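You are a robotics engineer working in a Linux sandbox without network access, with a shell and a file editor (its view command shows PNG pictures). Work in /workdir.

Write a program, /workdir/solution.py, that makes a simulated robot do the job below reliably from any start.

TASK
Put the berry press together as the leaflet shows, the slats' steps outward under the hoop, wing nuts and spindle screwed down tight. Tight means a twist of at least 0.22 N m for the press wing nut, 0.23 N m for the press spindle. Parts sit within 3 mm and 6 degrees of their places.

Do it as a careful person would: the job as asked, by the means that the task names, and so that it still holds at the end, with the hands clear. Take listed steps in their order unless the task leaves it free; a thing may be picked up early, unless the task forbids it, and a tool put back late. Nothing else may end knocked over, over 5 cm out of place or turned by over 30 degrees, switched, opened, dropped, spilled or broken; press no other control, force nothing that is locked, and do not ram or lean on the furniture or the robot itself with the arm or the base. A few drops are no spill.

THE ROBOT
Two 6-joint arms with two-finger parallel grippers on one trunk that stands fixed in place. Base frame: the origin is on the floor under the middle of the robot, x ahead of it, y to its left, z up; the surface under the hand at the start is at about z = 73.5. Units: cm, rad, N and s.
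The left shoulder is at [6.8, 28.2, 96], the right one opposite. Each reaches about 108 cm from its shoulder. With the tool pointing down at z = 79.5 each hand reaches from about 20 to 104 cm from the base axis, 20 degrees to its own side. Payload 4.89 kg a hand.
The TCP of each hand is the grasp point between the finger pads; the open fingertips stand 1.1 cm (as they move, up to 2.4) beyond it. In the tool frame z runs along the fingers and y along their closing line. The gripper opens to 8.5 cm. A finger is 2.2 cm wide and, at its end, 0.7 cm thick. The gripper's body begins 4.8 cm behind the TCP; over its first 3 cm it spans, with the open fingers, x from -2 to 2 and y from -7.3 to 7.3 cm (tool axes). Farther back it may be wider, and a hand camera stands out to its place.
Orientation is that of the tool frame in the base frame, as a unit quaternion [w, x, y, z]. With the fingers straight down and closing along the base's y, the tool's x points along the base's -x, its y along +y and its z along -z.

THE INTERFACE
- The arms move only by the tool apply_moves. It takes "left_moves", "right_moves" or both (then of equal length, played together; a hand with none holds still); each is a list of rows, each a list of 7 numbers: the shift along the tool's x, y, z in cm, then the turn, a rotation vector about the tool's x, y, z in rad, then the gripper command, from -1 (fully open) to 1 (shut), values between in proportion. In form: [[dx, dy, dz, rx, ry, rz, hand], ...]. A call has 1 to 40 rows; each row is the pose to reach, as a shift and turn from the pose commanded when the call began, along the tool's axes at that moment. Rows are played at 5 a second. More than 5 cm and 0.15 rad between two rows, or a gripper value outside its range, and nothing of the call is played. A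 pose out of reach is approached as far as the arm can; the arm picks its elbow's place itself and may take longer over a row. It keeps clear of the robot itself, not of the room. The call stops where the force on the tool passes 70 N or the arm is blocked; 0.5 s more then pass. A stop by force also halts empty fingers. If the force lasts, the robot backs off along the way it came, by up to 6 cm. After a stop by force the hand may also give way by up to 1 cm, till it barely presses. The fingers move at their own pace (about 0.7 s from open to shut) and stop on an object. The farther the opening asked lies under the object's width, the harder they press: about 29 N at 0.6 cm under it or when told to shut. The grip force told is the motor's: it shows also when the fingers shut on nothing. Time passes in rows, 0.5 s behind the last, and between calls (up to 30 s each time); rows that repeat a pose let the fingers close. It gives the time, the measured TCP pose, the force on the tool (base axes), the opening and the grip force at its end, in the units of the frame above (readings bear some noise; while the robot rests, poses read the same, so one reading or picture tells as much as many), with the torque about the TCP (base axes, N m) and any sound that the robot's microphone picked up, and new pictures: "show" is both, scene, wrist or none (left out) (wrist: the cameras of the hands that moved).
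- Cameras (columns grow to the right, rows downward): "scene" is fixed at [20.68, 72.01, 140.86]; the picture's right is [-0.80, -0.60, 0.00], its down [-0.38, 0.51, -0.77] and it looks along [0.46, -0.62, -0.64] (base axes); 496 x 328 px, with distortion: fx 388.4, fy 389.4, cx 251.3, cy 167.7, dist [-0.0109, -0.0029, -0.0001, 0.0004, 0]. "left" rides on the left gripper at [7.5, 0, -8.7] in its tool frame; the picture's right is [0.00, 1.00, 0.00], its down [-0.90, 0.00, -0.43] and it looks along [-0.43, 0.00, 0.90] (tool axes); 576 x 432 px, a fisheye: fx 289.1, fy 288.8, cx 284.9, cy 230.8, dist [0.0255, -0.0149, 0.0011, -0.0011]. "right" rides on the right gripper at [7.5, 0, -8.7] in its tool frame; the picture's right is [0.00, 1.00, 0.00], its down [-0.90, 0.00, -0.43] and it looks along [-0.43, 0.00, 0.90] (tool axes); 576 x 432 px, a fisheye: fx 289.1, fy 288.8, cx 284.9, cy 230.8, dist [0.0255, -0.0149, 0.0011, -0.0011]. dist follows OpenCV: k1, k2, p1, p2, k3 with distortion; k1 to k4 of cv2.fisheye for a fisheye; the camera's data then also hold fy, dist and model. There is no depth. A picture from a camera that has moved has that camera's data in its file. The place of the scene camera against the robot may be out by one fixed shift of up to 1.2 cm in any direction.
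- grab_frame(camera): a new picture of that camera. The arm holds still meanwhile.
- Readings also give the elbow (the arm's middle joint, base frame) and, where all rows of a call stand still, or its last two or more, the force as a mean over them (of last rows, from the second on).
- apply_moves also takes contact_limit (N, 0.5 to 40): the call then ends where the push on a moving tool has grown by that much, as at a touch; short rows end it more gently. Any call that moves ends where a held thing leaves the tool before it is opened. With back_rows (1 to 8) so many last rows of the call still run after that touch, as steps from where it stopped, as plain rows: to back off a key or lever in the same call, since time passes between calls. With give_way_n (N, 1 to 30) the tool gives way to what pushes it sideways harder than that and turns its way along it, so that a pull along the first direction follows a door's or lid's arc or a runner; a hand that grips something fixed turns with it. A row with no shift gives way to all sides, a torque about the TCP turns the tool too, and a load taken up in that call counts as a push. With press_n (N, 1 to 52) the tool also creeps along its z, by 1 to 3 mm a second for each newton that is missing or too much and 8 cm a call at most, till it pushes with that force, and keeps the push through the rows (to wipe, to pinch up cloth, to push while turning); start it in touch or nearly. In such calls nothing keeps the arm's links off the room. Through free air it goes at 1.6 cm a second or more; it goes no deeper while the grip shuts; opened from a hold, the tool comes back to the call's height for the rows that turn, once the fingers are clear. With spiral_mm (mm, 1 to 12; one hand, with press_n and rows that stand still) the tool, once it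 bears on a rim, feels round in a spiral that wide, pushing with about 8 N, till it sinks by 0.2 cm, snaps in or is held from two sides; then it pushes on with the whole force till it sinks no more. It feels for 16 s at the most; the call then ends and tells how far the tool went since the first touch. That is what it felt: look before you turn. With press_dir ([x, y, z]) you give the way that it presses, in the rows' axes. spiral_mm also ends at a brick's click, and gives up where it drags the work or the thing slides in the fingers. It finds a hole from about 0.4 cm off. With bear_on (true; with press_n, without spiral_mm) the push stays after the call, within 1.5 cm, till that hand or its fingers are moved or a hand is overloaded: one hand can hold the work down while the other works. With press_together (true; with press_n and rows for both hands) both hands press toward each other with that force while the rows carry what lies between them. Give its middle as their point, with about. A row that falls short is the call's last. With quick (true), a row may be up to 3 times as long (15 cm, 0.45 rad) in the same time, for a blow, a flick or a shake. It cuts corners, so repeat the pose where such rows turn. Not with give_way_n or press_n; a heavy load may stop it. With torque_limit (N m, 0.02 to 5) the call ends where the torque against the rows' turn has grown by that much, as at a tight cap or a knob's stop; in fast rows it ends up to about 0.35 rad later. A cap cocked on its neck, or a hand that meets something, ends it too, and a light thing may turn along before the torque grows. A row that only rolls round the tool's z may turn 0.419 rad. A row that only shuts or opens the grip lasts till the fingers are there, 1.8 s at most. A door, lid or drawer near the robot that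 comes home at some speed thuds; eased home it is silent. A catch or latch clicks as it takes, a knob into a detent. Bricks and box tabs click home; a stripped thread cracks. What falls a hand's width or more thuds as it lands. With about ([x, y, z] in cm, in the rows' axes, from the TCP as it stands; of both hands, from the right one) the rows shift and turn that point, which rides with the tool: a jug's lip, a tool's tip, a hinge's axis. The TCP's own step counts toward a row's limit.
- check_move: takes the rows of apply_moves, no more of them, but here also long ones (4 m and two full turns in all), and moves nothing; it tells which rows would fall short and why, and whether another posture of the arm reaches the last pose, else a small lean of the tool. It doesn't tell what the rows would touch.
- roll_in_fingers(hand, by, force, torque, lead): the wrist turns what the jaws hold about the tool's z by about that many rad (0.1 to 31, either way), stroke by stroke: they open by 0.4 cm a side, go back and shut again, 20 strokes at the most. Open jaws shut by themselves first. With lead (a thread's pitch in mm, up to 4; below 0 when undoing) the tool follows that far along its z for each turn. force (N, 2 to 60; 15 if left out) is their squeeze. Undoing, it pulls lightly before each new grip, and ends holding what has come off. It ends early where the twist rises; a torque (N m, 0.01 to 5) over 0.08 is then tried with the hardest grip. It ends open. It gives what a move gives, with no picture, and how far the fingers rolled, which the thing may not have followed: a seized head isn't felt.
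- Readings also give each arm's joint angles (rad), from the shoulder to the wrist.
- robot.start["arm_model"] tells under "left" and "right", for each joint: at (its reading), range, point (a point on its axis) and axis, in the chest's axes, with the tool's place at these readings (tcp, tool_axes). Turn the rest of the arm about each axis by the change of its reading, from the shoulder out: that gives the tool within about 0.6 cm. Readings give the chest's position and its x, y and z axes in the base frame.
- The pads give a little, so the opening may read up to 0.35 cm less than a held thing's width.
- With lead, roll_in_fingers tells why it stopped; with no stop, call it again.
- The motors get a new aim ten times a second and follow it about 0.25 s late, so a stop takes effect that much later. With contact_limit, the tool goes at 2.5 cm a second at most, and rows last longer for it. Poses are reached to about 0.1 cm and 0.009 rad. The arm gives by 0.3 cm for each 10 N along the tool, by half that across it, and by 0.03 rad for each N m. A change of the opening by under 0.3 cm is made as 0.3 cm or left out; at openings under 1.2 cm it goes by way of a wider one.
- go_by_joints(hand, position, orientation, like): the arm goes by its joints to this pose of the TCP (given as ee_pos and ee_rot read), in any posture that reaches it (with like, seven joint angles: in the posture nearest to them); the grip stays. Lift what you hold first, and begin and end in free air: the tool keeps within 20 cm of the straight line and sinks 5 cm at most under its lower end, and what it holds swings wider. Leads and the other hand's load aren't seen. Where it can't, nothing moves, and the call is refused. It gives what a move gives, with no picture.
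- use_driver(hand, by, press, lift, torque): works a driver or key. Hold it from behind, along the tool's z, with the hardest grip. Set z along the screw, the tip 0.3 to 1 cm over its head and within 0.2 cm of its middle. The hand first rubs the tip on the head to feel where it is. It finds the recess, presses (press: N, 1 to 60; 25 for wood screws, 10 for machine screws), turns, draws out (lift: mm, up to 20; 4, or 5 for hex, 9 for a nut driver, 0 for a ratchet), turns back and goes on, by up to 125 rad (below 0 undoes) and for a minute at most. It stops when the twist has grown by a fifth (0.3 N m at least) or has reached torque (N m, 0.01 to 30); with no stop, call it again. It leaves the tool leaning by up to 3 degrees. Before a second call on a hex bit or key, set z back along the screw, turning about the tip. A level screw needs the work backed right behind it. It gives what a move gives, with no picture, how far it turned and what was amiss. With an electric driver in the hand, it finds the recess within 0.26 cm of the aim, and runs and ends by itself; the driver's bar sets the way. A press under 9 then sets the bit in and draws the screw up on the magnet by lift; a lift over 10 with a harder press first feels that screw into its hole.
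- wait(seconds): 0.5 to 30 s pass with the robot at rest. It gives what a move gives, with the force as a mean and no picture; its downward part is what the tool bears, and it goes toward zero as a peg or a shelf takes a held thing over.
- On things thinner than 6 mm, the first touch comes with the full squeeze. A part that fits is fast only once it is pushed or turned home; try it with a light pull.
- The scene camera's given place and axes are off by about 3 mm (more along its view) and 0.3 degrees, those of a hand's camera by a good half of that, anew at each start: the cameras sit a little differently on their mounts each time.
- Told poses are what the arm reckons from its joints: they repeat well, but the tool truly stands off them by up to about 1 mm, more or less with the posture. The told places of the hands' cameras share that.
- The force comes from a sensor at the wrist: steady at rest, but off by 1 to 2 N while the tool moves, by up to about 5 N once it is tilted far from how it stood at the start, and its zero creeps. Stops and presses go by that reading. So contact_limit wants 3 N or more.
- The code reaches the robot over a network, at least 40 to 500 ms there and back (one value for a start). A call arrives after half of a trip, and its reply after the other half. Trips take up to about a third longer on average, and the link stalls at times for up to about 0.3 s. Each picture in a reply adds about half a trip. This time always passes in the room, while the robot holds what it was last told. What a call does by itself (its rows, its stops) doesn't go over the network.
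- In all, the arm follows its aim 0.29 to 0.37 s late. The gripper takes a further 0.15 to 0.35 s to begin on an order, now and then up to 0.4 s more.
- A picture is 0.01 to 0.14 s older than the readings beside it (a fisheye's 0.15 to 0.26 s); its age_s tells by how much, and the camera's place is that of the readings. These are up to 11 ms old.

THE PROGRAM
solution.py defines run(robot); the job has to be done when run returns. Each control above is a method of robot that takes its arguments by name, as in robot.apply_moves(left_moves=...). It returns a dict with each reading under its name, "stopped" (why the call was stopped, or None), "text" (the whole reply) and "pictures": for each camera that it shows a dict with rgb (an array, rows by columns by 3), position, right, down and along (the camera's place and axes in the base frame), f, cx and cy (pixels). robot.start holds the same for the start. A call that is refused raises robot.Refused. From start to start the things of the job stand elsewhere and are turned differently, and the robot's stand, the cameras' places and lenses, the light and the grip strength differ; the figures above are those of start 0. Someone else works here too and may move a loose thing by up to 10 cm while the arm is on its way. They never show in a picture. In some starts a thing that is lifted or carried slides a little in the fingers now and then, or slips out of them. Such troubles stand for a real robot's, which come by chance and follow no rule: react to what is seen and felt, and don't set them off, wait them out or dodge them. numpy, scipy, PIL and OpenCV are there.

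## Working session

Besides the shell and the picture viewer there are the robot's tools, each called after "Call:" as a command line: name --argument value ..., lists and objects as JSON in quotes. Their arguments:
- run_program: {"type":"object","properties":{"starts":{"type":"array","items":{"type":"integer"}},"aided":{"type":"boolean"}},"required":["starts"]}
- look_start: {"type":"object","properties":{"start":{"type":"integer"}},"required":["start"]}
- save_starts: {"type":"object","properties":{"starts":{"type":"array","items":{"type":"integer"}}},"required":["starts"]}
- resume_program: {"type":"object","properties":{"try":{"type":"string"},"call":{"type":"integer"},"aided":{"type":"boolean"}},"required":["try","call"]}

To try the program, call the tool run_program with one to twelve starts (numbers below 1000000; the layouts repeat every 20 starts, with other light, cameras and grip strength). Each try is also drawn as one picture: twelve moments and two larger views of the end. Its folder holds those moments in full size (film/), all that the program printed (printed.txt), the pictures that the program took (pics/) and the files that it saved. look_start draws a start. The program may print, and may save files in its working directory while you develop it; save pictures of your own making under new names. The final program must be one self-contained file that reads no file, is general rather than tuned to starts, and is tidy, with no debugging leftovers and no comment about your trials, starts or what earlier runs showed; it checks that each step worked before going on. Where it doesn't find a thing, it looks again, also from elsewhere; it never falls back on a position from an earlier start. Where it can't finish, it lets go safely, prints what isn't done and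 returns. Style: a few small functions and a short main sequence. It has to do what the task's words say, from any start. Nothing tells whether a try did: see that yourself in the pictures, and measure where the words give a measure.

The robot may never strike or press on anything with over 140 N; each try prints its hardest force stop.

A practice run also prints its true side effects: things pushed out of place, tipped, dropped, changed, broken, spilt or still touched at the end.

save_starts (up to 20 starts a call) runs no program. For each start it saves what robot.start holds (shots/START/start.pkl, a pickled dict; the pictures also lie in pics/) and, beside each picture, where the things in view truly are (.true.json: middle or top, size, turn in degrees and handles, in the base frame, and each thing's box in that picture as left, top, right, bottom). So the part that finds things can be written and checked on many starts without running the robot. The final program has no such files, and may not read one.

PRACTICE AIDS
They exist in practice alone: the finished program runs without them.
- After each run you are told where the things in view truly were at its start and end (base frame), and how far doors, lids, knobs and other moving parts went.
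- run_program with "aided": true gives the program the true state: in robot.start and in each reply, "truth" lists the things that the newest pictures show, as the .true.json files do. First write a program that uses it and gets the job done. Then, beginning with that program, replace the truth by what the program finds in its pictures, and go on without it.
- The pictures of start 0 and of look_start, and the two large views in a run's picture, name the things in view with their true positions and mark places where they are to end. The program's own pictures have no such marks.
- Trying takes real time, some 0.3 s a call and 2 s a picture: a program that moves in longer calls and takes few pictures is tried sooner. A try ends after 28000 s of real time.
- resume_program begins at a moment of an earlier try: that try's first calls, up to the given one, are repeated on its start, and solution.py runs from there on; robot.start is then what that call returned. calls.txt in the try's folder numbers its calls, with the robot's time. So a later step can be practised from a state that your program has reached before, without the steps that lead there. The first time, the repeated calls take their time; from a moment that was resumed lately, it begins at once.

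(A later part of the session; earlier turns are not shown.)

```bash
cd /workdir && ls && wc -l src/*.py
```

```text
build.py
cl.sh
dev.py
ed.py
lg.sh
pics
resume.py
runs
shots
solution.py
src
start0
sum.py
truths.py
vis.py
  177 src/a_geom.py
  145 src/b_parts.py
  144 src/c_vision.py
  133 src/d_find.py
   60 src/debug.py
  115 src/e_arm.py
  197 src/f_bench.py
  106 src/g_pick.py
  163 src/h_place.py
  153 src/i_job.py
   30 src/lib0.py
 1423 total
```

```bash
cd /workdir && cat src/a_geom.py src/b_parts.py
```

```text
"""Puts the berry press together in the leaflet's order.

Every part has a small solid model. Its edges are fitted to the hand cameras' pictures to find
the part, to measure how it sits in the fingers, and to check it in its place.
Units are cm, rad and N; a pose is a 4 x 4 matrix in the robot's base frame.
"""
import copy

import cv2
import numpy as np
from scipy.spatial.transform import Rotation

PI = np.pi
X, Y, Z = np.eye(3)


class Trouble(Exception):
    """A step did not work."""


# ---------------------------------------------------------------- poses

def pose(shift=(0, 0, 0), turn=(0, 0, 0)):
    matrix = np.eye(4)
    matrix[:3, :3] = Rotation.from_rotvec(np.array(turn, float)).as_matrix()
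    matrix[:3, 3] = shift
    return matrix


def inv(frame):
    return np.linalg.inv(frame)


def put(frame, points):
    return np.asarray(points, float) @ frame[:3, :3].T + frame[:3, 3]


def moved(frame, shift=(0, 0, 0), turn=(0, 0, 0)):
    """The frame shifted, and turned about its own origin, along the base's axes."""
    matrix = pose(turn=turn) @ frame
    matrix[:3, 3] = frame[:3, 3] + shift
    return matrix


def at_height(frame, z):
    return moved(frame, Z * (z - frame[2, 3]))


def offset(start, end):
    """The shift and the turn, along the base's axes, that lead from one pose to another."""
    turn = Rotation.from_matrix(end[:3, :3] @ start[:3, :3].T).as_rotvec()
    return np.r_[end[:3, 3] - start[:3, 3], turn]


def norm(vectors):
    return np.linalg.norm(vectors, axis=-1)


def unit(vectors):
    return vectors / (norm(vectors)[..., None] + 1e-12)


def wrap(angle, period=2 * PI):
    return (angle + period / 2) % period - period / 2


def yaw_of(frame):
    return np.arctan2(frame[1, 0], frame[0, 0])


def lean_of(frame):
    return np.arccos(np.clip(frame[2, 2], -1, 1))


# ---------------------------------------------------------------- solid models

def ring(radius, corners=24):
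    """A regular polygon whose sides lie at this distance from its middle."""
    angles = (np.arange(corners) + 0.5) * 2 * PI / corners
    return np.c_[np.cos(angles), np.sin(angles)] * radius / np.cos(PI / corners)


def rect(x0, x1, y0, y1):
    return np.array([[x0, y0], [x1, y0], [x1, y1], [x0, y1]], float)


class Prism:
    """A convex outline (anticlockwise) drawn out from z0 to z1; without z1, the mouth of a hole.

    Each edge sample holds its place, its direction (as long as its weight) and the normals of the
    two faces beside it.
    """

    def __init__(self, outline, z0, z1=None, frame=np.eye(4), gap=0.3):
        outline = np.asarray(outline, float)
        low = np.c_[outline, np.full(len(outline), z0)]
        high = low if z1 is None else low + Z * (z1 - z0)
        sides = unit(np.cross(np.roll(low, -1, 0) - low, Z))
        edges = []
        for i, side in enumerate(sides):
            j = (i + 1) % len(sides)
            edges.append((high[i], high[j], Z, Z if z1 is None else side, True))
            if z1 is not None:
                edges.append((low[i], low[j], -Z, side, True))
                edges.append((low[i], high[i], sides[i - 1], side, len(sides) <= 12))
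        samples, sharp = [], []
        for a, b, first, second, is_sharp in edges:
            count = max(1, int(round(norm(b - a) / gap)))
            piece = (b - a) / count
            samples += [[a + piece * (k + 0.5), piece / gap, first, second] for k in range(count)]
            sharp += [is_sharp] * count
        self.samples = np.array(samples) @ frame[:3, :3].T
        self.samples[:, 0] += frame[:3, 3]
        self.sharp = np.array(sharp)
        normals = np.vstack([sides, -Z, Z]) @ frame[:3, :3].T
        anchors = put(frame, np.vstack([low, low[0], high[0]]))
        self.planes = None if z1 is None else (normals, np.sum(normals * anchors, 1))


class Shape:
    """A body made of prisms."""

    def __init__(self, *prisms):
        self.samples = np.vstack([p.samples for p in prisms])
        self.sharp = np.concatenate([p.sharp for p in prisms])
        self.solids = [p.planes for p in prisms if p.planes]
        self.points = self.samples[:, 0]
        self.heart = (self.points.min(0) + self.points.max(0)) / 2

    def hides(self, frame, eye, points):
        """Which points the body covers, seen from the eye."""
        eye, points = put(inv(frame), eye), put(inv(frame), points)
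        hidden = np.zeros(len(points), bool)
        for normals, levels in self.solids:
            rate = (eye - points) @ normals.T + 1e-9
            reach = (levels - 0.02 - points @ normals.T) / rate
            hidden |= np.where(rate < 0, reach, 0).max(1, initial=0) < np.where(rate > 0, reach, 1).min(1, initial=1)
        return hidden

    def distance(self, frame, points):
        """About how far each point lies outside the body."""
        points = put(inv(frame), points)
        return np.min([(points @ normals.T - levels).max(1) for normals, levels in self.solids], 0)

    def edges(self, frame, eye):
        """Places and directions of the edge samples that face the eye."""
        sight = put(inv(frame), eye) - self.samples[:, 0]
        first, second = (np.sum(sight * self.samples[:, k], 1) > 0 for k in (2, 3))
        chosen = self.samples[(first ^ second) | (first & self.sharp)]
        points = put(frame, chosen[:, 0])
        free = ~self.hides(frame, eye, points)
        return points[free], chosen[free, 1] @ frame[:3, :3].T


def gap_to(bodies, points):
    """The least distance from the points to any of the bodies, which are (shape, pose) pairs."""
    return min((shape.distance(frame, points).min() for shape, frame in bodies), default=99.0)


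def tip_reach(opening):
    """How far the fingertips stand beyond the TCP."""
    return np.interp(opening, [0, 1.2, 2.8, 4, 5, 6, 7, 8.5], [2.42, 2.45, 2.4, 2.3, 2.15, 1.95, 1.68, 1.13])


def hand_shape(opening):
    """The gripper with its camera, in the tool frame."""
    w, tip = opening / 2, tip_reach(opening)
    sideways = pose(turn=unit(np.ones(3)) * 2 * PI / 3)
    link = [[0.4, -9], [7.3, -9], [w + 3.4, tip - 4.6], [w + 1.4, tip - 3.8], [w - 0.1, tip - 3.8]]
    prisms = [Prism(rect(-2.1, 2.1, -3, 3), -9, -4.5, gap=1), Prism(rect(-6, 9.5, -3, 3), -16, -9.4, gap=1)]
    for side in (sideways, pose(turn=Z * PI) @ sideways):
        prisms += [Prism(rect(w, w + 0.7, tip - 3.9, tip), -1.1, 1.1, side),
                   Prism(rect(w, w + 1.35, tip - 3.9, tip - 0.6), -0.8, 0.8, side),
                   Prism(link, -1.9, 1.9, side, gap=0.5)]
    return Shape(*prisms)


# ---------------------------------------------------------------- the kit

def red(rgb):
    return np.clip(((rgb[..., 0] - rgb[..., 1]) - 1.6 * (rgb[..., 1] - rgb[..., 2])) / (rgb[..., 0] + 15) * 6, 0, 1)


def yellow(rgb):
    return np.clip((rgb[..., 1] - rgb[..., 2]) / (rgb[..., 1] + 15) * 6 + np.maximum(rgb[..., 0] - 200, 0) / 40, 0, 1)


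def black(rgb):
    return np.clip((95 - rgb.max(-1)) / 45, 0, 1)


def grips(point, width, headings, pitches=(0,), cost=0.0):
    """Ways to hold a part: the tool's pose in the part's frame, the part's width there, a cost.
    The point lies 0.9 cm behind the fingertips; the tool's x and the camera lie toward the heading."""
    return [(pose(point, Z * heading) @ pose(turn=Y * pitch) @ pose(turn=X * PI) @ pose(Z * (0.9 - tip_reach(width))),
             width, cost + 4 * abs(pitch)) for heading in headings for pitch in pitches]


def collar_grips(heading, pitch):
    """Grips on the spindle's collar, slanting over its handle, with the camera on either side."""
    [(tool, width, cost)] = grips([0, 0, 5.03], 2.5, [heading], [pitch])
    return [(tool @ pose([0.35, 0, -0.2]) @ turn, width, cost) for turn in around(2)]


def both_ways(*angles):
    return [sign * angle for angle in angles for sign in (1, -1)]


def around(count):
    return [pose(turn=Z * k * 2 * PI / count) for k in range(count)]


def lying(turn, middle, height):
    """A part's pose when it is turned over, with this point of its axis at this height over the mat."""
    return pose(Z * height, turn) @ pose(-Z * middle)


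class Part:
    """A kind of part. Its frame has its origin at its foot, with z up when it is in its place.

    spots are points on it with their colours; turns tells in how many turns about z it looks alike;
    holds are the grips for fitting it, spare_holds those that only serve to stand it up or shift it;
    rests are its poses as it is laid out, falls its other ones on a level top; lead is its thread's pitch.
    """

    def __init__(self, name, prisms, spots, turns, holds=(), spare_holds=(), rests=(np.eye(4),), falls=(), lead=0):
        self.name, self.shape, self.spots, self.turns = name, Shape(*prisms), spots, turns
        self.holds, self.spare_holds, self.rests, self.falls, self.lead = holds, spare_holds, rests, falls, lead

    def alike(self, frame):
        return [frame @ turn for turn in around(self.turns)]

    def either_end(self, frame):
        """The pose and, for a lying slat or pillar, that with its ends swapped."""
        swaps = self in (SLAT, PILLAR) and lean_of(frame) > 1
        return [frame, frame @ pose(2 * self.shape.heart, X * PI)] if swaps else [frame]


def base_prisms():
    floor = Prism(ring(5.78, 8), 2.7, 4.05)
    floor.planes = Prism(ring(5.78, 8), 2.5, 3.88).planes
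    slots = [Prism(rect(4.05, 5.23, -1.455, 1.455), 3.9, frame=turn) for turn in around(8)]
    rods = [Prism(ring(0.37, 16), 2.5, 16.15, turn @ pose(Y * 8.8)) for turn in around(2)]
    return [Prism(rect(-7.76, 7.76, -11.42, 11.42), 0, 2.5, gap=0.6), floor, *slots, *rods,
            Prism(rect(-10, -6.8, -1.1, 1.1), 2.5, 3.2, gap=0.6)]


UPRIGHT = pose(turn=X * PI / 2)
SIDE = np.tan(PI / 8)
ALONG, ACROSS = (0, PI), (PI / 2, -PI / 2)

BASE = Part("base", base_prisms(), [([x, y, 4], red) for x in (-2.5, 0, 2.5) for y in (-2.5, 0, 2.5)], 2)
SLAT = Part(
    "slat",
    [Prism(rect(-0.55, 0.55, 0, 6.97), -1.4, 1.4, UPRIGHT, 0.15),
     Prism([[-0.55, 6.9], [0.25, 6.9], [0.25, 7.9], [-0.07, 8.5], [-0.55, 8.5]], -1.4, 1.4, UPRIGHT, 0.15)],
    [([-0.3, y, z], yellow) for y in (-1, 0, 1) for z in (8.3, 4)], 1,
    holds=grips([0, 0, 6.6], 1.1, ACROSS, (0, 0.3)) + grips([-0.1, 0, 6.9], 2.8, ALONG, (0, 0.3), 0.7),
    spare_holds=[hold for width, headings in ((2.8, ALONG), (1.1, ACROSS))
                 for heights, pitches, cost in (((6.3,), (0.7, 0.95), 0), ((7.6, 4.6), (0.7, 0.95), 1),
                                                ((4.25,), (PI / 2,), 0), ((1.5, 6.5), (PI / 2,), 1))
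                 for z in heights for hold in grips([0, 0, z], width, headings, both_ways(*pitches), cost)],
    falls=[lying(-Y * PI / 2, 4.25, 0.55), lying(X * PI / 2, 4.25, 1.4)])
HOOP = Part(
    "hoop",
    [Prism([[4.97, -4.97 * SIDE], [5.4, -5.4 * SIDE], [5.4, 5.4 * SIDE], [4.97, 4.97 * SIDE]], 0, 1.35, turn)
     for turn in around(8)] + [Prism(rect(5.2, 7.98, -0.6, 0.6), 0.08, 1.3, turn) for turn in around(2)],
    [(put(turn, [5.18, 0, 1.2]), black) for turn in around(8)] + [([x, 0, 1.2], black) for x in (-7, 7)], 2,
    holds=grips([6.9, 0, 1.05], 1.2, (PI,)) + grips([6.9, 0, 1.05], 1.2, (0,), cost=3),
    rests=[pose(Z * 0.55)], falls=[np.eye(4)])
PLUNGER = Part(
    "plunger", [Prism(ring(3.8, 48), 0, 1.05), Prism(ring(1.05), 1, 6.15)], [([0, 0, 6], red), ([0, 0, 3], red)], 12,
    holds=grips([0, 0, 5.0], 2.1, (0,), (0, 0.3)), spare_holds=grips([0, 0, 5.0], 2.1, (0,), both_ways(1.05, 1.3)),
    falls=[lying(Y * 2.065, 3, 2.42)])
PILLAR = Part(
    "pillar", [Prism(ring(1.07), 0, 10), Prism(ring(0.42, 16), 10)],
    [(put(turn, [0.6, 0, z]), red) for turn, z in zip(around(8), (1, 4, 7, 2, 5, 8, 3, 6))], 12,
    holds=grips([0, 0, 8.2], 2.15, (0,), (0, 0.3, *both_ways(0.8))),
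    spare_holds=grips([0, 0, 7], 2.15, (0,), both_ways(1.0)) + grips([0, 0, 5], 2.15, (0,), (PI / 2,)),
    falls=[lying(Y * PI / 2, 5, 1.07)])
BEAM = Part(
    "beam",
    [Prism(rect(-11, 11, -1.7, 1.7), 0, 1.97, gap=0.5), Prism(ring(1.47), 1.9, 2.8), Prism(ring(0.745), 2.8),
     *[Prism(ring(0.465, 16), 1.97, frame=turn @ pose(X * 8.8)) for turn in around(2)]],
    [([x, 0, 2], yellow) for x in (-6, -3, 3, 6)] + [([x, 0, 2], black) for x in (-8.8, 0, 8.8)], 2,
    holds=grips([0, 0, 1.1], 3.4, (0,)) + grips([0, 0, 1.4], 3.4, (0,), (0.35,)),
    rests=[pose(Z * 0.7)], falls=[np.eye(4)])
NUT = Part(
    "wing nut",
    [Prism(ring(0.88), 0, 1.08), Prism(ring(0.39, 16), 1.08),
     *[Prism([[0.8, 0.35], [1.85, 0.8], [2.08, 1.4], [1.88, 2.1], [1.3, 2.1], [0.75, 1.05]], -0.23, 0.23,
             turn @ UPRIGHT, 0.15) for turn in around(2)]],
    [([0, 0, 1], black)] + [([x, y, 1], yellow) for x, y in ((0, 0.65), (0, -0.65), (1.4, 0), (-1.4, 0))], 2,
    holds=grips([0, 0, 1.25], 1.8, (0,)), spare_holds=grips([0, 0, 1.4], 4.15, (PI / 2,), (0, *both_ways(1.35, 2.14))),
    falls=[lying(X * PI / 2, 1, 0.88), lying(X * 2.14, 1, 0.78)], lead=0.125)
SPINDLE = Part(
    "spindle",
    [Prism(ring(0.5), 0, 2.8), Prism(ring(0.67), 2.78, 4.85), Prism(ring(1.25), 4.76, 5.3),
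     Prism(ring(0.8), 5.2, 8.2), Prism(ring(0.53), -3.42, 3.42, pose(Z * 7.4, Y * PI / 2))],
    [([x, 0, 7.4], red) for x in (-2.8, -1.5, 0, 1.5, 2.8)] + [([0, 0, z], red) for z in (5, 6)], 2,
    holds=grips([0, 0, 7.3], 1.6, (0,)),
    spare_holds=[hold for heading in ACROSS for roll in (0, 0.25, -0.25) for pitch in (0.9, 1.15, 1.4)
                 for hold in collar_grips(heading + roll, pitch)],
    rests=[lying(X * (PI / 2 + rise), 7.4, z) for rise, z in ((-0.05, 0.7), (0.17, 0.6), (0.45, 0.1))],
    falls=[lying(X * (PI / 2 - 0.16), 7.4, 1.6), np.eye(4)], lead=0.6)
CUP = Part("spindle's cup", [Prism(ring(1.02, 4), 0, 2.5), Prism(ring(0.61, 4), 2.5, gap=0.15)],
           [([0, 0, 2.5], black)], 4)

# What the slats and the pillars stand in at first.
STANDS = {SLAT: Shape(Prism(rect(-1, 1, -1.85, 1.85), 0, 1.2)), PILLAR: Shape(Prism(ring(0.35, 8), 0, 2.5))}

# The leaflet's steps: the part, its place on the base, and how far it is let down into that.
STEPS = [*[(SLAT, around(8)[k] @ pose([4.64, 0, 2.7]), 1.4) for k in (6, 2, 7, 0, 1, 5, 3, 4)],
         (HOOP, pose(Z * 9.67), 1.55),
         (PLUNGER, pose(Z * 4.05), 7.2),
         *[(PILLAR, pose([0, y, 2.5]), 13.7) for y in (8.8, -8.8)],
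         (BEAM, pose(Z * 12.5, Z * PI / 2), 3.7),
         *[(NUT, pose([0, y, 14.5]), 1.7) for y in (8.8, -8.8)],
         (SPINDLE, pose(Z * 10.54), 4.76)]
HOOP_STEP = 8
```

```bash
cd /workdir && cat src/c_vision.py src/d_find.py
```

```text
# ---------------------------------------------------------------- seeing

GRAIN = 7.0


class View:
    """A picture of a hand camera, with the camera's pose and the hand that blocks part of it."""

    def __init__(self, picture, tool, opening, mount):
        self.rgb = cv2.GaussianBlur(picture["rgb"].astype(np.float32), (0, 0), 0.6)
        self.focal = np.array([picture["f"], picture["fy"]])
        self.centre = np.array([picture["cx"], picture["cy"]])
        self.dist = np.r_[1, picture["dist"]][::-1]
        self.told = pose(picture["position"])
        axes = np.array([picture["right"], picture["down"], picture["along"]]).T
        self.told[:3, :3] = Rotation.from_matrix(axes).as_matrix()
        self.tool, self.hand, self.mount = tool, hand_shape(opening), mount
        self.earlier, self.gain = None, 1.0

    def since(self, earlier):
        """This view, set against an earlier one from the same place."""
        view = copy.copy(self)
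        view.earlier, view.gain = earlier, np.median((self.rgb + 1) / (earlier.rgb + 1), (0, 1))
        return view

    @property
    def camera(self):
        return self.told @ pose(self.mount[:3], self.mount[3:])

    def pixels(self, points):
        local = put(inv(self.camera), points)
        angle = np.arctan2(norm(local[..., :2]), local[..., 2])
        radius = angle * np.polyval(self.dist, np.minimum(angle, 1.4) ** 2)
        return unit(local[..., :2]) * radius[..., None] * self.focal + self.centre

    def colours(self, pixels):
        pixels = np.ascontiguousarray(pixels, np.float32)
        flat = cv2.remap(self.rgb, pixels.reshape(len(pixels), -1, 2), None, cv2.INTER_LINEAR)
        return flat.reshape(*pixels.shape[:-1], 3)

    def novelty(self, points):
        """From 0 to 1, how surely each point looks different than in the earlier view; without one, 1."""
        if self.earlier is None:
            return np.ones(points.shape[:-1], np.float32)
        now, then = (view.colours(view.pixels(points)) for view in (self, self.earlier))
        return np.clip(norm(now - self.gain * then) / (1.5 * GRAIN) - 1, 0, 1)

    def shows(self, points, blockers=()):
        pixels = self.pixels(points)
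        seen = np.all((pixels > 4) & (pixels < np.array(self.rgb.shape[1::-1]) - 5), 1)
        seen &= norm((pixels - self.centre) / self.focal) < 1.04
        for shape, frame in [(self.hand, self.tool), *blockers]:
            seen[seen] = ~shape.hides(frame, self.camera[:3, 3], points[seen])
        return seen

    def match(self, shape, frame, reach, blockers=()):
        """For each visible edge sample: its place, its normal in the picture, and the distance
        (pixels) and the weight of the likeliest edge along that normal."""
        points, directions = shape.edges(frame, self.camera[:3, 3])
        seen = self.shows(points, blockers)
        points, directions = points[seen], directions[seen]
        if not len(points):
            return points, np.zeros((0, 2)), np.zeros(0), np.zeros(0)
        pixels = self.pixels(points)
        along = unit(self.pixels(points + 0.01 * directions) - pixels)
        normals = along[:, ::-1] * [1, -1]
        steps = np.arange(-reach - 1.5, reach + 1.6, 0.5)
        line = pixels[:, None] + steps[:, None] * normals[:, None]
        profile = sum(self.colours(line + k * along[:, None]) for k in (-1.2, 0, 1.2)) / 3
        slope = norm(profile[:, 3:] - profile[:, :-3]) / 1.5
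        steps = (steps[3:] + steps[:-3])[1:-1] / 2
        before, here, after = slope[:, :-2], slope[:, 1:-1], slope[:, 2:]
        peaks = np.where((here >= before) & (here > after), here, 0)
        best = np.arange(len(points)), np.argmax(peaks * np.exp(-(steps / reach) ** 2), 1)
        bend = np.minimum(before[best] - 2 * here[best] + after[best], -1e-6)
        shift = np.clip(0.25 * (before[best] - after[best]) / bend, -0.25, 0.25)
        trust = peaks[best] ** 2 / (peaks[best] ** 2 + GRAIN ** 2)
        return points, normals, steps[best[1]] + shift, trust * norm(directions) / norm(directions).mean()


def edge_equations(view, shape, frame, pivot, reach, blockers=()):
    """How the edges' misses change as the body moves about the pivot, and as the camera moves."""
    points, normals, misses, weights = view.match(shape, frame, reach, blockers)
    pixels, columns = view.pixels(points), []
    rates = np.stack([np.sum((view.pixels(points + 0.01 * axis) - pixels) * normals, 1) / 0.01
                      for axis in (X, Y, Z)], 1)
    for axes, sign in ((pivot, 1), (view.camera, -1)):
        columns += [sign * rates @ axes[:3, :3], sign * np.cross(points - axes[:3, 3], rates) @ axes[:3, :3]]
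    return np.hstack(columns), misses, weights


def robust_step(equations, state, slack, reach):
    """A least-squares step that ignores stray edges; also gives the share of edges that agree."""
    rows, misses, weights = (np.concatenate(column) for column in zip(*equations))
    rows, step, stiffness = rows[:, :len(state)], np.zeros(len(state)), np.diag(4 / np.square(slack))
    for scale in (reach, reach / 2, reach / 3, reach / 4):
        weighted = rows.T * weights / (1 + ((misses - rows @ step) / scale) ** 2) ** 2
        step = np.linalg.solve(weighted @ rows + stiffness, weighted @ misses - stiffness @ state)
    agreeing = weights * np.exp(-((misses - rows @ step) / 1.2) ** 2)
    return state + step, agreeing.sum() / (len(agreeing) + 5)


def fit(shape, guess, views, slack, blockers=(), pivot=None, retries=0):
    """Moves a model from the guess onto its edges in the views; gives the pose and a score.
    slack tells how far it may be shifted along, and turned about, each axis of the pivot.
    Retries start anew from poses round the best one so far."""
    if pivot is None:
        pivot = pose(put(guess, shape.heart))

    def placed(state):
        return pivot @ pose(state[:3], state[3:]) @ inv(pivot) @ guess

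    def settle(state):
        for reach in (6, 4, 3, 2, 2):
            equations = [edge_equations(view, shape, placed(state), pivot @ pose(state[:3]), reach, blockers)
                         for view in views]
            state, score = robust_step(equations, state, slack, reach)
        return state, score

    state, score = settle(np.zeros(6))
    hops = [hop for hop, room in zip(np.diag([0.45] * 3 + [0.14] * 3), slack) if room > hop.sum() / 2]
    for _ in range(retries if hops else 0):
        other, better = max((settle(state + sign * hop) for hop in hops for sign in (1, -1)), key=lambda s: s[1])
        if better < score + 0.02:
            break
        state, score = other, better
    return placed(state), score


def fit_mount(views, guess):
    """Finds how the camera sits on the hand, from views of the base and of the open finger pads."""
    pads = Shape(*[Prism(rect(-1.12, 1.12, 4.25, 4.915), tip_reach(8.5) - 3.75, tip_reach(8.5), turn, 0.1)
                   for turn in around(2)])
    frame, state = guess, np.r_[np.zeros(6), views[0].mount]
    for reach in (10, 8, 6, 4, 3, 2, 2):
        equations = [edge_equations(view, BASE.shape, frame, frame, reach) for view in views]
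        for view in views if reach < 6 else ():
            rows, misses, weights = edge_equations(view, pads, view.tool, view.tool, 2 * reach)
            equations.append((rows * np.repeat([0, 1], 6), misses, weights / 4))
        state, score = robust_step(equations, state, [2, 2, 2, 1e-4, 1e-4, 0.3] + [0.3] * 3 + [0.005] * 3, reach)
        frame, views[0].mount[:] = guess @ pose(state[:3], state[3:6]), state[6:]
    return frame, score


CELL = 0.2
LEVEL, ASLANT = [1, 1, 0.03, 0.005, 0.005, 0.3], [1, 1, 0.6, 0.15, 0.15, 0.3]


def top_map(view, corner, size, z):
    """The view laid out on a level plane: colours, novelty, edge directions (as doubled angles), visibility."""
    x, y = np.mgrid[:size[0], :size[1]] * CELL
    points = np.stack([x + corner[0], y + corner[1], np.full(size, z)], -1)
    rgb = view.colours(view.pixels(points))
    coarse = points[::4, ::4]
    seen = view.shows(coarse.reshape(-1, 3)).reshape(coarse.shape[:2]).astype(np.float32)
    dx, dy = np.gradient(rgb, axis=(0, 1))
    lines = np.stack([(dy * dy - dx * dx).sum(-1), -2 * (dx * dy).sum(-1)], -1)
    lines = cv2.GaussianBlur(lines / (norm(lines)[..., None] + 14 ** 2), (0, 0), 0.7)
    return rgb, view.novelty(points), lines.astype(np.float32), cv2.resize(seen, size[::-1])


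def gathered(image, points, weights):
    """At each cell, the weighted mean of the image over a pattern of points round that cell."""
    cells = np.round(points[:, :2] / CELL).astype(int)
    half = np.abs(cells).max(0)
    kernel = np.zeros(2 * half + 1, np.float32)
    np.add.at(kernel, tuple((cells + half).T), weights)
    return cv2.filter2D(image, -1, kernel, borderType=cv2.BORDER_CONSTANT)


def is_apart(part, frame, others):
    """Whether the part could lie there without being inside one of the other bodies."""
    return (gap_to(others, put(frame, [part.shape.heart])) > 0.3
            and gap_to(others, put(frame, part.shape.points[::9])) > -0.6)


def likeness(part, rest, views, corner, size):
    """At each cell, how well the resting part's outline from above and its colours show, and at what turn."""
    points, directions = part.shape.edges(rest, np.array([0.01, 0.02, 500]))
    spots = put(rest, [spot for spot, _ in part.spots])
    heights = np.r_[points[:, 2], spots[:, 2]]
    layers = np.round((heights - heights.max()) / 0.9)
    lines, paints = {}, {}
    for layer in set(layers):
        maps = [top_map(view, corner, size, corner[2] + heights[layers == layer].mean()) for view in views]
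        cover = np.maximum(sum(seen for *_, seen in maps), 1)
        lines[layer] = sum(found * (seen / cover)[..., None] for *_, found, seen in maps)
        for colour in {colour for _, colour in part.spots}:
            paints[layer, colour] = sum(colour(rgb) * new * seen for rgb, new, _, seen in maps) / cover
    best, best_yaw = np.zeros(size, np.float32), np.zeros(size)
    turns = part.turns if lean_of(rest) < 0.1 else 1
    for yaw in np.arange(0, 2 * PI / turns, min(0.26, 1.0 / norm(points[:, :2]).max())):
        turn, outline, paint = pose(turn=Z * yaw), 0, 0
        doubled = (put(turn, directions) @ [1, 1j, 0]) ** 2 / norm(directions) / norm(directions).sum()
        for layer in set(layers[:len(points)]):
            chosen = layers[:len(points)] == layer
            for k, weights in enumerate((doubled.real, doubled.imag)):
                outline += gathered(lines[layer][..., k], put(turn, points[chosen]), weights[chosen])
        for spot, layer, (_, colour) in zip(put(turn, spots), layers[len(points):], part.spots):
            paint += np.roll(paints[layer, colour], -np.round(spot[:2] / CELL).astype(int), (0, 1))
        score = outline * (paint / len(spots)) ** 2
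        best_yaw[score > best] = yaw
        best = np.maximum(best, score)
    return best, best_yaw


def likely_poses(part, rest, area, others):
    """Where in the area the resting part shows best."""
    views, middle, extent = area
    corner, size = middle - [*extent, 0], tuple(int(2 * e / CELL) for e in extent)
    best, best_yaw = likeness(part, rest, views, corner, size)
    peaks = np.argwhere((best == cv2.dilate(best, np.ones((5, 5)))) & (best > 0.03))
    frames = [pose(corner + [*(peak * CELL), 0], Z * best_yaw[tuple(peak)]) @ rest
              for peak in peaks[np.argsort(-best[tuple(peaks.T)])[:150]]]
    return [frame for frame in frames if is_apart(part, frame, others)]


def colour_share(part, frame, views, blockers=()):
    """The share of the part's visible spots that have their colour, and are new."""
    spots, shares = put(frame, [spot for spot, _ in part.spots]), []
    for view in views:
        found = zip(part.spots, view.colours(view.pixels(spots)), view.novelty(spots), view.shows(spots, blockers))
        shares += [colour(rgb) * new for (_, colour), rgb, new, seen in found if seen]
    return np.mean(shares) if shares else 0.0


def weakest_share(part, frame, views, blockers):
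    """The share of the part's edges that show, in the direction where that is least."""
    shown, whole = np.zeros((2, 2)), 2 * np.eye(2)
    for view in views:
        rows, misses, weights = edge_equations(view, part.shape, frame, np.eye(4), 2, blockers)
        normals = unit(rows[:, :2])
        shown += normals.T * weights * np.exp(-(misses / 1.2) ** 2) @ normals
        whole += normals.T @ normals
    return np.linalg.eigvals(np.linalg.solve(whole, shown)).real.min()


def ranked(fits):
    return sorted(fits, key=lambda entry: -entry[1])


def likeliest(fits):
    return ranked(fits)[0]


def locate(part, guess, views, blockers=(), retries=0):
    """The part's pose near a guess, and a score from its edges and colours. What stands on its foot is
    taken to stand level unless it clearly leans. A slat is tried each way round."""
    stands = lean_of(guess) < 0.03 and part not in (HOOP, BEAM, SPINDLE)
    slack = LEVEL if stands else ASLANT
    frame, score = fit(part.shape, guess, views, slack, blockers, retries=retries)
    if stands and retries:
        leaning, better = fit(part.shape, frame, views, ASLANT, blockers, retries=retries)
        if better > score + 0.12 and lean_of(leaning) > 0.08:
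            frame, score, slack = leaning, better, ASLANT
    if part is SLAT:
        turns = around(8 if retries and lean_of(frame) > 1 else 2)
        fits = ranked(fit(part.shape, end @ turn, views, slack, blockers)
                      for end in part.either_end(frame) for turn in turns)
        frame, score = likeliest(fits + [fit(part.shape, first, views, slack, blockers, retries=1)
                                         for first, _ in fits[:4] if retries])
    score = min(score, weakest_share(part, frame, views, blockers) + 0.15)
    return frame, score * colour_share(part, frame, views, blockers)


def detect(part, rests, area, count=1, others=()):
    """Places clear of the other bodies where the part shows in one of these resting poses, as (pose, score),
    the best first. The area is given by its views, its middle and its half sides."""
    views, kept, heart = area[0], [], part.shape.heart
    guesses = [guess for rest in rests for guess in likely_poses(part, rest, area, others)[:1 + 4 * count]]
    for frame, score in ranked(locate(part, guess, views, others) for guess in guesses):
        if score > 0.2 and len(kept) <= count and all(norm(put(frame, heart) - put(k, heart)) > 2.2 for k, _ in kept):
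            frame, score = locate(part, frame, views, others, retries=3)
            kept.append((frame, score * is_apart(part, frame, others)))
    return ranked(kept)
```

```bash
cd /workdir && cat src/e_arm.py src/f_bench.py
```

```text
# ---------------------------------------------------------------- the arms

OPEN = 8.5
DOWN = pose(turn=Y * PI)
FULL_STRETCH, FULL_ROLL = 80.8, 2.95


class Arm:
    """One arm with its gripper and camera. aim is the pose last commanded, tool the one measured."""

    def __init__(self, robot, side):
        self.robot, self.side = robot, side
        model = robot.start["arm_model"][side]
        points = np.array(model["point"])
        self.shoulder = points[0] + robot.start["chest position"]
        self.sidestep = (model["tcp"] - points[0]) @ model["axis"][1]
        self.mount, self.width, self.load = np.zeros(6), OPEN, None
        self.read(robot.start)
        self.aim = self.tool

    def read(self, reply):
        w, *xyz = reply[f"{self.side}_ee_rot"]
        self.tool = pose(reply[f"{self.side}_ee_pos"], Rotation.from_quat([*xyz, w]).as_rotvec())
        self.opening = reply[f"{self.side}_opening"]
        self.force = np.array(reply[f"{self.side}_contact_force"])
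        self.moment = np.array(reply[f"{self.side}_moment"])

    def posture(self, position, axis):
        """The axis of the wrist's middle joint, and how far the arm is stretched."""
        wrist = position - 24.2 * axis - self.shoulder
        heading = np.arctan2(wrist[1], wrist[0]) - np.arcsin(np.clip(self.sidestep / norm(wrist[:2]), -1, 1))
        across = np.array([-np.sin(heading), np.cos(heading), 0])
        ahead = unit(np.cross(axis, across))
        return ahead, norm(wrist - 10 * ahead - self.sidestep * across)

    def strain(self, tool):
        """0 for an easy pose, rising toward the arm's limits, infinite beyond them."""
        stretch = self.posture(tool[:3, 3], tool[:3, 2])[1]
        sideways = abs(np.cross(Z, unit((tool[:3, 3] - self.shoulder) * [1, 1, 0])) @ tool[:3, 2])
        across = abs(put(tool, -Z * 24.2)[1] - self.shoulder[1])
        roll = abs(self.roll(tool))
        if not 22 < stretch < FULL_STRETCH or roll > FULL_ROLL or sideways > 0.8 or across > 76:
            return np.inf
        return max(0, stretch - 78.5) * 0.5 + max(0, roll - 2.4) * 2 + 0.05 * roll

    def roll(self, tool):
        """The last joint's angle at this pose."""
        ahead = self.posture(tool[:3, 3], tool[:3, 2])[0]
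        return np.arctan2(-tool[:3, 1] @ ahead, -tool[:3, 0] @ ahead)

    def rolled(self, position, axis, roll):
        """The tool's pose with this place and direction, and the last joint at this angle."""
        ahead, tool = self.posture(position, axis)[0], pose(position)
        tool[:3, :3] = np.array([-ahead, np.cross(ahead, axis), axis]).T
        return tool @ pose(turn=-Z * roll)

    def line(self, start, end, pace=4.5):
        """Poses along a straight line, near enough for rows; the last joint stays within its range."""
        a, b = (np.r_[tool[:3, 3], tool[:3, 2], self.roll(tool)] for tool in (start, end))
        count = 1
        while True:
            path = [self.rolled(v[:3], unit(v[3:6]), v[6]) for v in np.linspace(a, b, count + 1)]
            steps = np.array([offset(*pair) for pair in zip(path, path[1:])])
            excess = max(norm(steps[:, :3]).max() / pace, norm(steps[:, 3:]).max() / 0.145)
            if excess <= 1:
                return path[1:]
            count = int(count * excess) + 1

    def play(self, path, **limits):
        """Moves along the poses; gives why the move was stopped, or None."""
        for first in range(0, len(path), 40):
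            piece, hand = path[first:first + 40], 1 - 2 * self.width / OPEN
            rows = [[*map(float, offset(np.eye(4), inv(self.aim) @ tool)), float(hand)] for tool in piece]
            reply = self.robot.apply_moves(**{f"{self.side}_moves": rows}, **limits)
            self.read(reply)
            stop, creeps = reply["stopped"], "press_n" in limits
            if not stop and not creeps and norm(offset(self.tool, piece[-1])[:3]) > 0.8:
                stop = "fell short of its goal"
            self.aim = self.tool if stop or creeps else piece[-1]
            if self.load and self.opening < 0.3:
                name, self.load = self.load.part.name, None
                raise Trouble(f"the {name} slipped out of the fingers")
            if stop:
                return stop
        return None

    def move(self, *goals, pace=4.5, settle=0, **limits):
        """Goes to each goal in turn, in straight lines."""
        path = [self.aim]
        for goal in goals:
            path += self.line(path[-1], goal, pace) + [goal]
        return self.play(path[1:-1] + path[-1:] * settle, **limits)

    def trim(self):
        """Takes over the measured place where the hand, in free air, stands off its aim."""
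        lag = offset(self.aim, self.tool)[:3]
        if norm(lag) > 0.15:
            self.aim = moved(self.aim, lag)

    def twist(self, angle, sink=0.0, pace=0.4, axis=None, **limits):
        """Turns the hand clockwise about an upright axis, which is its own if none is given."""
        pivot = pose(self.aim[:3, 3] if axis is None else axis)
        return self.play([pivot @ pose(-Z * sink * share, -Z * angle * share) @ inv(pivot) @ self.aim
                          for share in np.linspace(0, 1, int(abs(angle) / pace) + 2)[1:]], **limits)

    def grip(self, width):
        if abs(width - self.width) > 0.05:
            self.width = float(np.clip(width, 0, OPEN))
            self.play([self.aim] * 3)

    def look(self):
        picture = self.robot.grab_frame(camera=self.side)["pictures"][self.side]
        return View(picture, self.tool, self.opening, self.mount)


# ---------------------------------------------------------------- the bench

SURE = 0.4
WRIST = Shape(Prism(ring(4, 12), -26, -8, gap=1), Prism(rect(5.5, 11, -2.5, 2.5), -12.5, -7.8, gap=0.7),
              Prism(rect(-6, -3, -2.5, 2.5), -12.7, -7.6, gap=0.7))
FINGERTIPS = np.c_[rect(-1.1, 1.1, -5, 5), np.full(4, 2.45)]
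LEAFLET_ZONE = Shape(Prism([[12, -1], [40, -1], [40, 30], [24, 30]], -28, 24, UPRIGHT, 3))


class Thing:
    """A part with its pose (on the bench, or in the tool frame while it is held) and its close views."""

    def __init__(self, part, frame):
        self.part, self.frame, self.views = part, frame, []


class Bench:
    """Both arms and all that is known: the base's pose (mat is its first one), the pose on the base of
    each step's part once it is fitted, the loose things, their stands, and where a pick has failed."""

    def __init__(self, robot):
        self.arms = [Arm(robot, "left"), Arm(robot, "right")]
        self.base, self.mat, self.fitted, self.vain_searches = None, None, {}, 0
        self.loose, self.stands, self.misses, self.first_areas = [], [], [], []

    def open_steps(self):
        return [step for step in range(len(STEPS)) if step not in self.fitted]

    def press(self):
        return [(BASE.shape, self.base)] + [(STEPS[step][0].shape, self.base @ place)
                                            for step, place in self.fitted.items()]

    def bodies(self, but=None):
        return self.press() + [(thing.part.shape, thing.frame) for thing in self.loose if thing is not but]

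    def raised(self, tool, load=None):
        """The pose, lifted if need be till the hand and its load pass over everything."""
        ceiling = max(put(frame, shape.points)[:, 2].max() for shape, frame in self.press()) + 1.2
        points = [FINGERTIPS, WRIST.points] + ([put(load.frame, load.part.shape.points)] if load else [])
        return moved(tool, Z * max(0, ceiling - put(tool, np.vstack(points))[:, 2].min()))

    def clearance(self, tool, opening, bodies):
        """The least gap between the hand and the bodies, here and on the way down to here."""
        gaps, near = [9.0], bodies + self.stands + [(LEAFLET_ZONE, self.mat)]
        near = [body for body in near if body[0].distance(body[1], put(tool, [[0, 0, -6]]))[0] < 16]
        for shape in (hand_shape(opening), WRIST) if near else ():
            others = np.vstack([put(frame, other.points[::2]) for other, frame in near])
            gaps.append(gap_to(near, put(tool, shape.points[::3])))
            gaps += [shape.distance(moved(tool, Z * rise), others).min() for rise in (0, 3, 6)]
        return min(gaps)

    def pose_cost(self, arm, tool, opening, load, bodies):
        """How awkward it is to bring the hand down to this pose; infinite where it can't be done."""
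        cost = max(arm.strain(tool), arm.strain(self.raised(tool, load)))
        wrist = put(tool, -Z * 24.2) - 10 * arm.posture(tool[:3, 3], tool[:3, 2])[0]
        if cost == np.inf or min(wrist[2] - 8, put(tool, WRIST.points)[:, 2].min()) < self.base[2, 3] + 1:
            return np.inf
        gap = self.clearance(tool, opening, bodies)
        return cost + 3 * lean_of(tool @ DOWN) ** 2 + 4 * max(0, 0.8 - gap) + 100 * max(0, 0.1 - gap)

    def travel(self, arm, goal):
        """Takes the hand up, across and down to the goal, with the other arm out of the way."""
        for other in self.arms:
            if other is not arm:
                self.park(other)
        self.cross(arm, goal)

    def park(self, arm):
        rest = pose(arm.shoulder * [1, 1.4, 1] + [35, 0, 10]) @ DOWN
        if norm(offset(arm.aim, rest)) > 1:
            self.cross(arm, rest)

    def cross(self, arm, goal):
        up, over = self.raised(arm.aim, arm.load), self.raised(goal, arm.load)
        level = [self.raised(tool, arm.load) for tool in arm.line(up, over, 4)]
        stop = arm.play(arm.line(arm.aim, up) + [up] + level + [over] + arm.line(over, goal, 3) + [goal])
        if stop:
            raise Trouble(f"the {arm.side} arm {stop}")
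        arm.trim()

    def look_from(self, arm, point, roll=0.0):
        """A view with the open hand over the point, or as near to it as the arm reaches."""
        while arm.posture(point, -Z)[1] > 78:
            point = point + unit((arm.shoulder - point) * [1, 1, 0])
        arm.width = OPEN
        self.travel(arm, arm.rolled(point, -Z, roll))
        return arm.look()

    def nearer_arm(self, point):
        return min(self.arms, key=lambda arm: norm(point - arm.shoulder))

    def find_base(self):
        """Finds the base from where the hands are, else from other places high over the table."""
        middle = np.array([66, 0, 74.4])
        for shift in (None, 0, -12, 12):
            for arm in self.arms if shift is not None else ():
                arm.move(at_height(arm.aim, 110), pose([58 + shift, 0.45 * arm.shoulder[1], 110]) @ DOWN, settle=1)
            found = detect(BASE, BASE.rests, ([arm.look() for arm in self.arms], middle, (28, 32)))
            DBG('find base', [round(float(s), 2) for _, s in found])
            if found and found[0][1] > 0.42:
                self.base = pose(found[0][0][:3, 3], Z * wrap(yaw_of(found[0][0]), PI))
                return
        raise Trouble("the base was not found")

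    def calibrate(self, arm):
        """Measures the camera's mount, and the base with it, from views at four turns of the wrist."""
        for height in (22, 25, 28):
            views = [self.look_from(arm, put(self.base, Z * height), roll) for roll in (-2.3, -0.75, 0.75, 2.3)]
            arm.mount[:] = 0
            frame, score = fit_mount(views, locate(BASE, self.base, views, retries=2)[0])
            DBG('calibrated', arm.side, arm.mount, frame, score)
            if score > 0.5:
                self.base = pose(frame[:3, 3], Z * yaw_of(frame))
                return
        raise Trouble(f"the {arm.side} camera could not be calibrated")

    def view_press(self):
        """Looks down on the press from three sides, and measures the base there; gives that area."""
        arm = self.nearer_arm(self.mat[:3, 3])
        views = [self.look_from(arm, put(self.mat, Z * 25), roll) for roll in (-2.1, 0, 2.1)]
        try:
            self.refresh_base(views, arm)
        except Trouble:
            self.find_base()
            self.refresh_base(views, arm)
        return views, self.mat[:3, 3], (20, 20)

    def view_mat(self):
        """Looks over both halves of the mat, after each vain search from other places; gives the two areas."""
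        shift = put(pose(turn=Z * 2.4 * self.vain_searches), X * 3 * self.vain_searches)
        return [([self.look_from(arm, put(self.mat, shift + [x, side * y, 25]), side * roll)
                  for x, y, roll in ((-9, 20, 0), (-2, 28, 2.6), (6, 37, 0))],
                 put(self.mat, [-4.5, side * 28, 0]), (30, 38)) for arm, side in zip(self.arms, (1, -1))]

    def changes(self, area, index=0):
        """The views of the press's area (or of a half of the mat), set against those from the start."""
        return [view.since(first) for view, first in zip(area[0], self.first_areas[index][0])]

    def perched(self, part, views):
        """Fits of the part as it would stand on the way down into an open place."""
        turns = [pose(turn=Z * yaw) for yaw in np.arange(0, PI, 0.3 if part.lead else PI)]
        guesses = [[self.base @ moved(place, Z * height) @ turn for turn in turns for height in np.arange(0, depth, 0.7)]
                   for other, place, depth in (STEPS[step] for step in self.open_steps()) if other is part]
        firsts = [likeliest(fit(part.shape, guess, views, ASLANT, self.press()) for guess in group) for group in guesses]
        return [locate(part, frame, views, self.press(), retries=3) for frame, _ in firsts]

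    def strays(self, part, areas):
        """Fits of the part where it has come to lie since the start: on the press, the mat or the table."""
        found = self.perched(part, self.changes(areas[0]))
        for index, levels in enumerate(((0, 2.6, 4), (0, -0.9), (0, -0.9))):
            views, (_, middle, extent) = self.changes(areas[index], index), areas[index]
            for level in levels:
                found += detect(part, [*part.rests, *part.falls], (views, middle + Z * level, extent), 1, self.bodies())
        return found

    def adopt(self, part, found, count, least):
        """Notes the best fits as loose things, minding where picks have failed; gives how many are still missing."""
        for frame, score in ranked((frame, score - 0.1 * sum(norm(put(frame, part.shape.heart) - miss) < 2
                                                             for miss in self.misses)) for frame, score in found):
            if count and score > least and is_apart(part, frame, self.bodies()[len(self.press()):]):
                DBG('   at', part.name, inv(self.base) @ frame, score) if least == SURE else None
                self.loose.append(Thing(part, frame))
                count -= 1
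        return count

    def survey(self, areas):
        """Finds the parts that are still to be fitted, the large ones first."""
        wanted = [STEPS[step][0] for step in self.open_steps()] + [CUP]
        self.loose = []
        for part in filter(wanted.count, (BEAM, HOOP, PLUNGER, PILLAR, SPINDLE, NUT, SLAT, CUP)):
            count, extent = wanted.count(part), np.add((16, 28), 3 * self.vain_searches)
            found = [entry for views, middle, _ in areas[1:]
                     for entry in detect(part, part.rests, (views, middle, extent), count, self.bodies())]
            DBG('survey', part.name, sorted([round(float(s), 2) for _, s in found])[::-1][:count + 2])
            count = self.adopt(part, found, count, 0.55)
            if count and part is not CUP and areas is not self.first_areas:
                found += self.strays(part, areas)
                DBG('strays', part.name, sorted([round(float(s), 2) for _, s in found])[::-1][:wanted.count(part) + 5])
            self.adopt(part, found, count, SURE)
        for thing in self.loose:
            if lean_of(thing.frame) > 0.08 and areas is not self.first_areas:
                thing.views += min(areas, key=lambda area: norm(area[1] - thing.frame[:3, 3]))[0]
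        self.vain_searches = 0 if any(thing.part is wanted[0] for thing in self.loose) else self.vain_searches + 1

    def refresh_base(self, views, arm):
        """Measures the base anew in views from close by."""
        held = [(arm.load.part.shape, arm.tool @ arm.load.frame)] if arm.load else []
        for retries in (0, 6):
            frame, score = fit(BASE.shape, self.base, views, [0.5, 0.5, 0.001, 1e-4, 1e-4, 0.05],
                               self.bodies()[1:] + held, retries=retries)
            DBG('  base', offset(self.base, frame), score)
            if score > 0.4:
                self.base = frame
                return
        raise Trouble("the base is not where it was")
```

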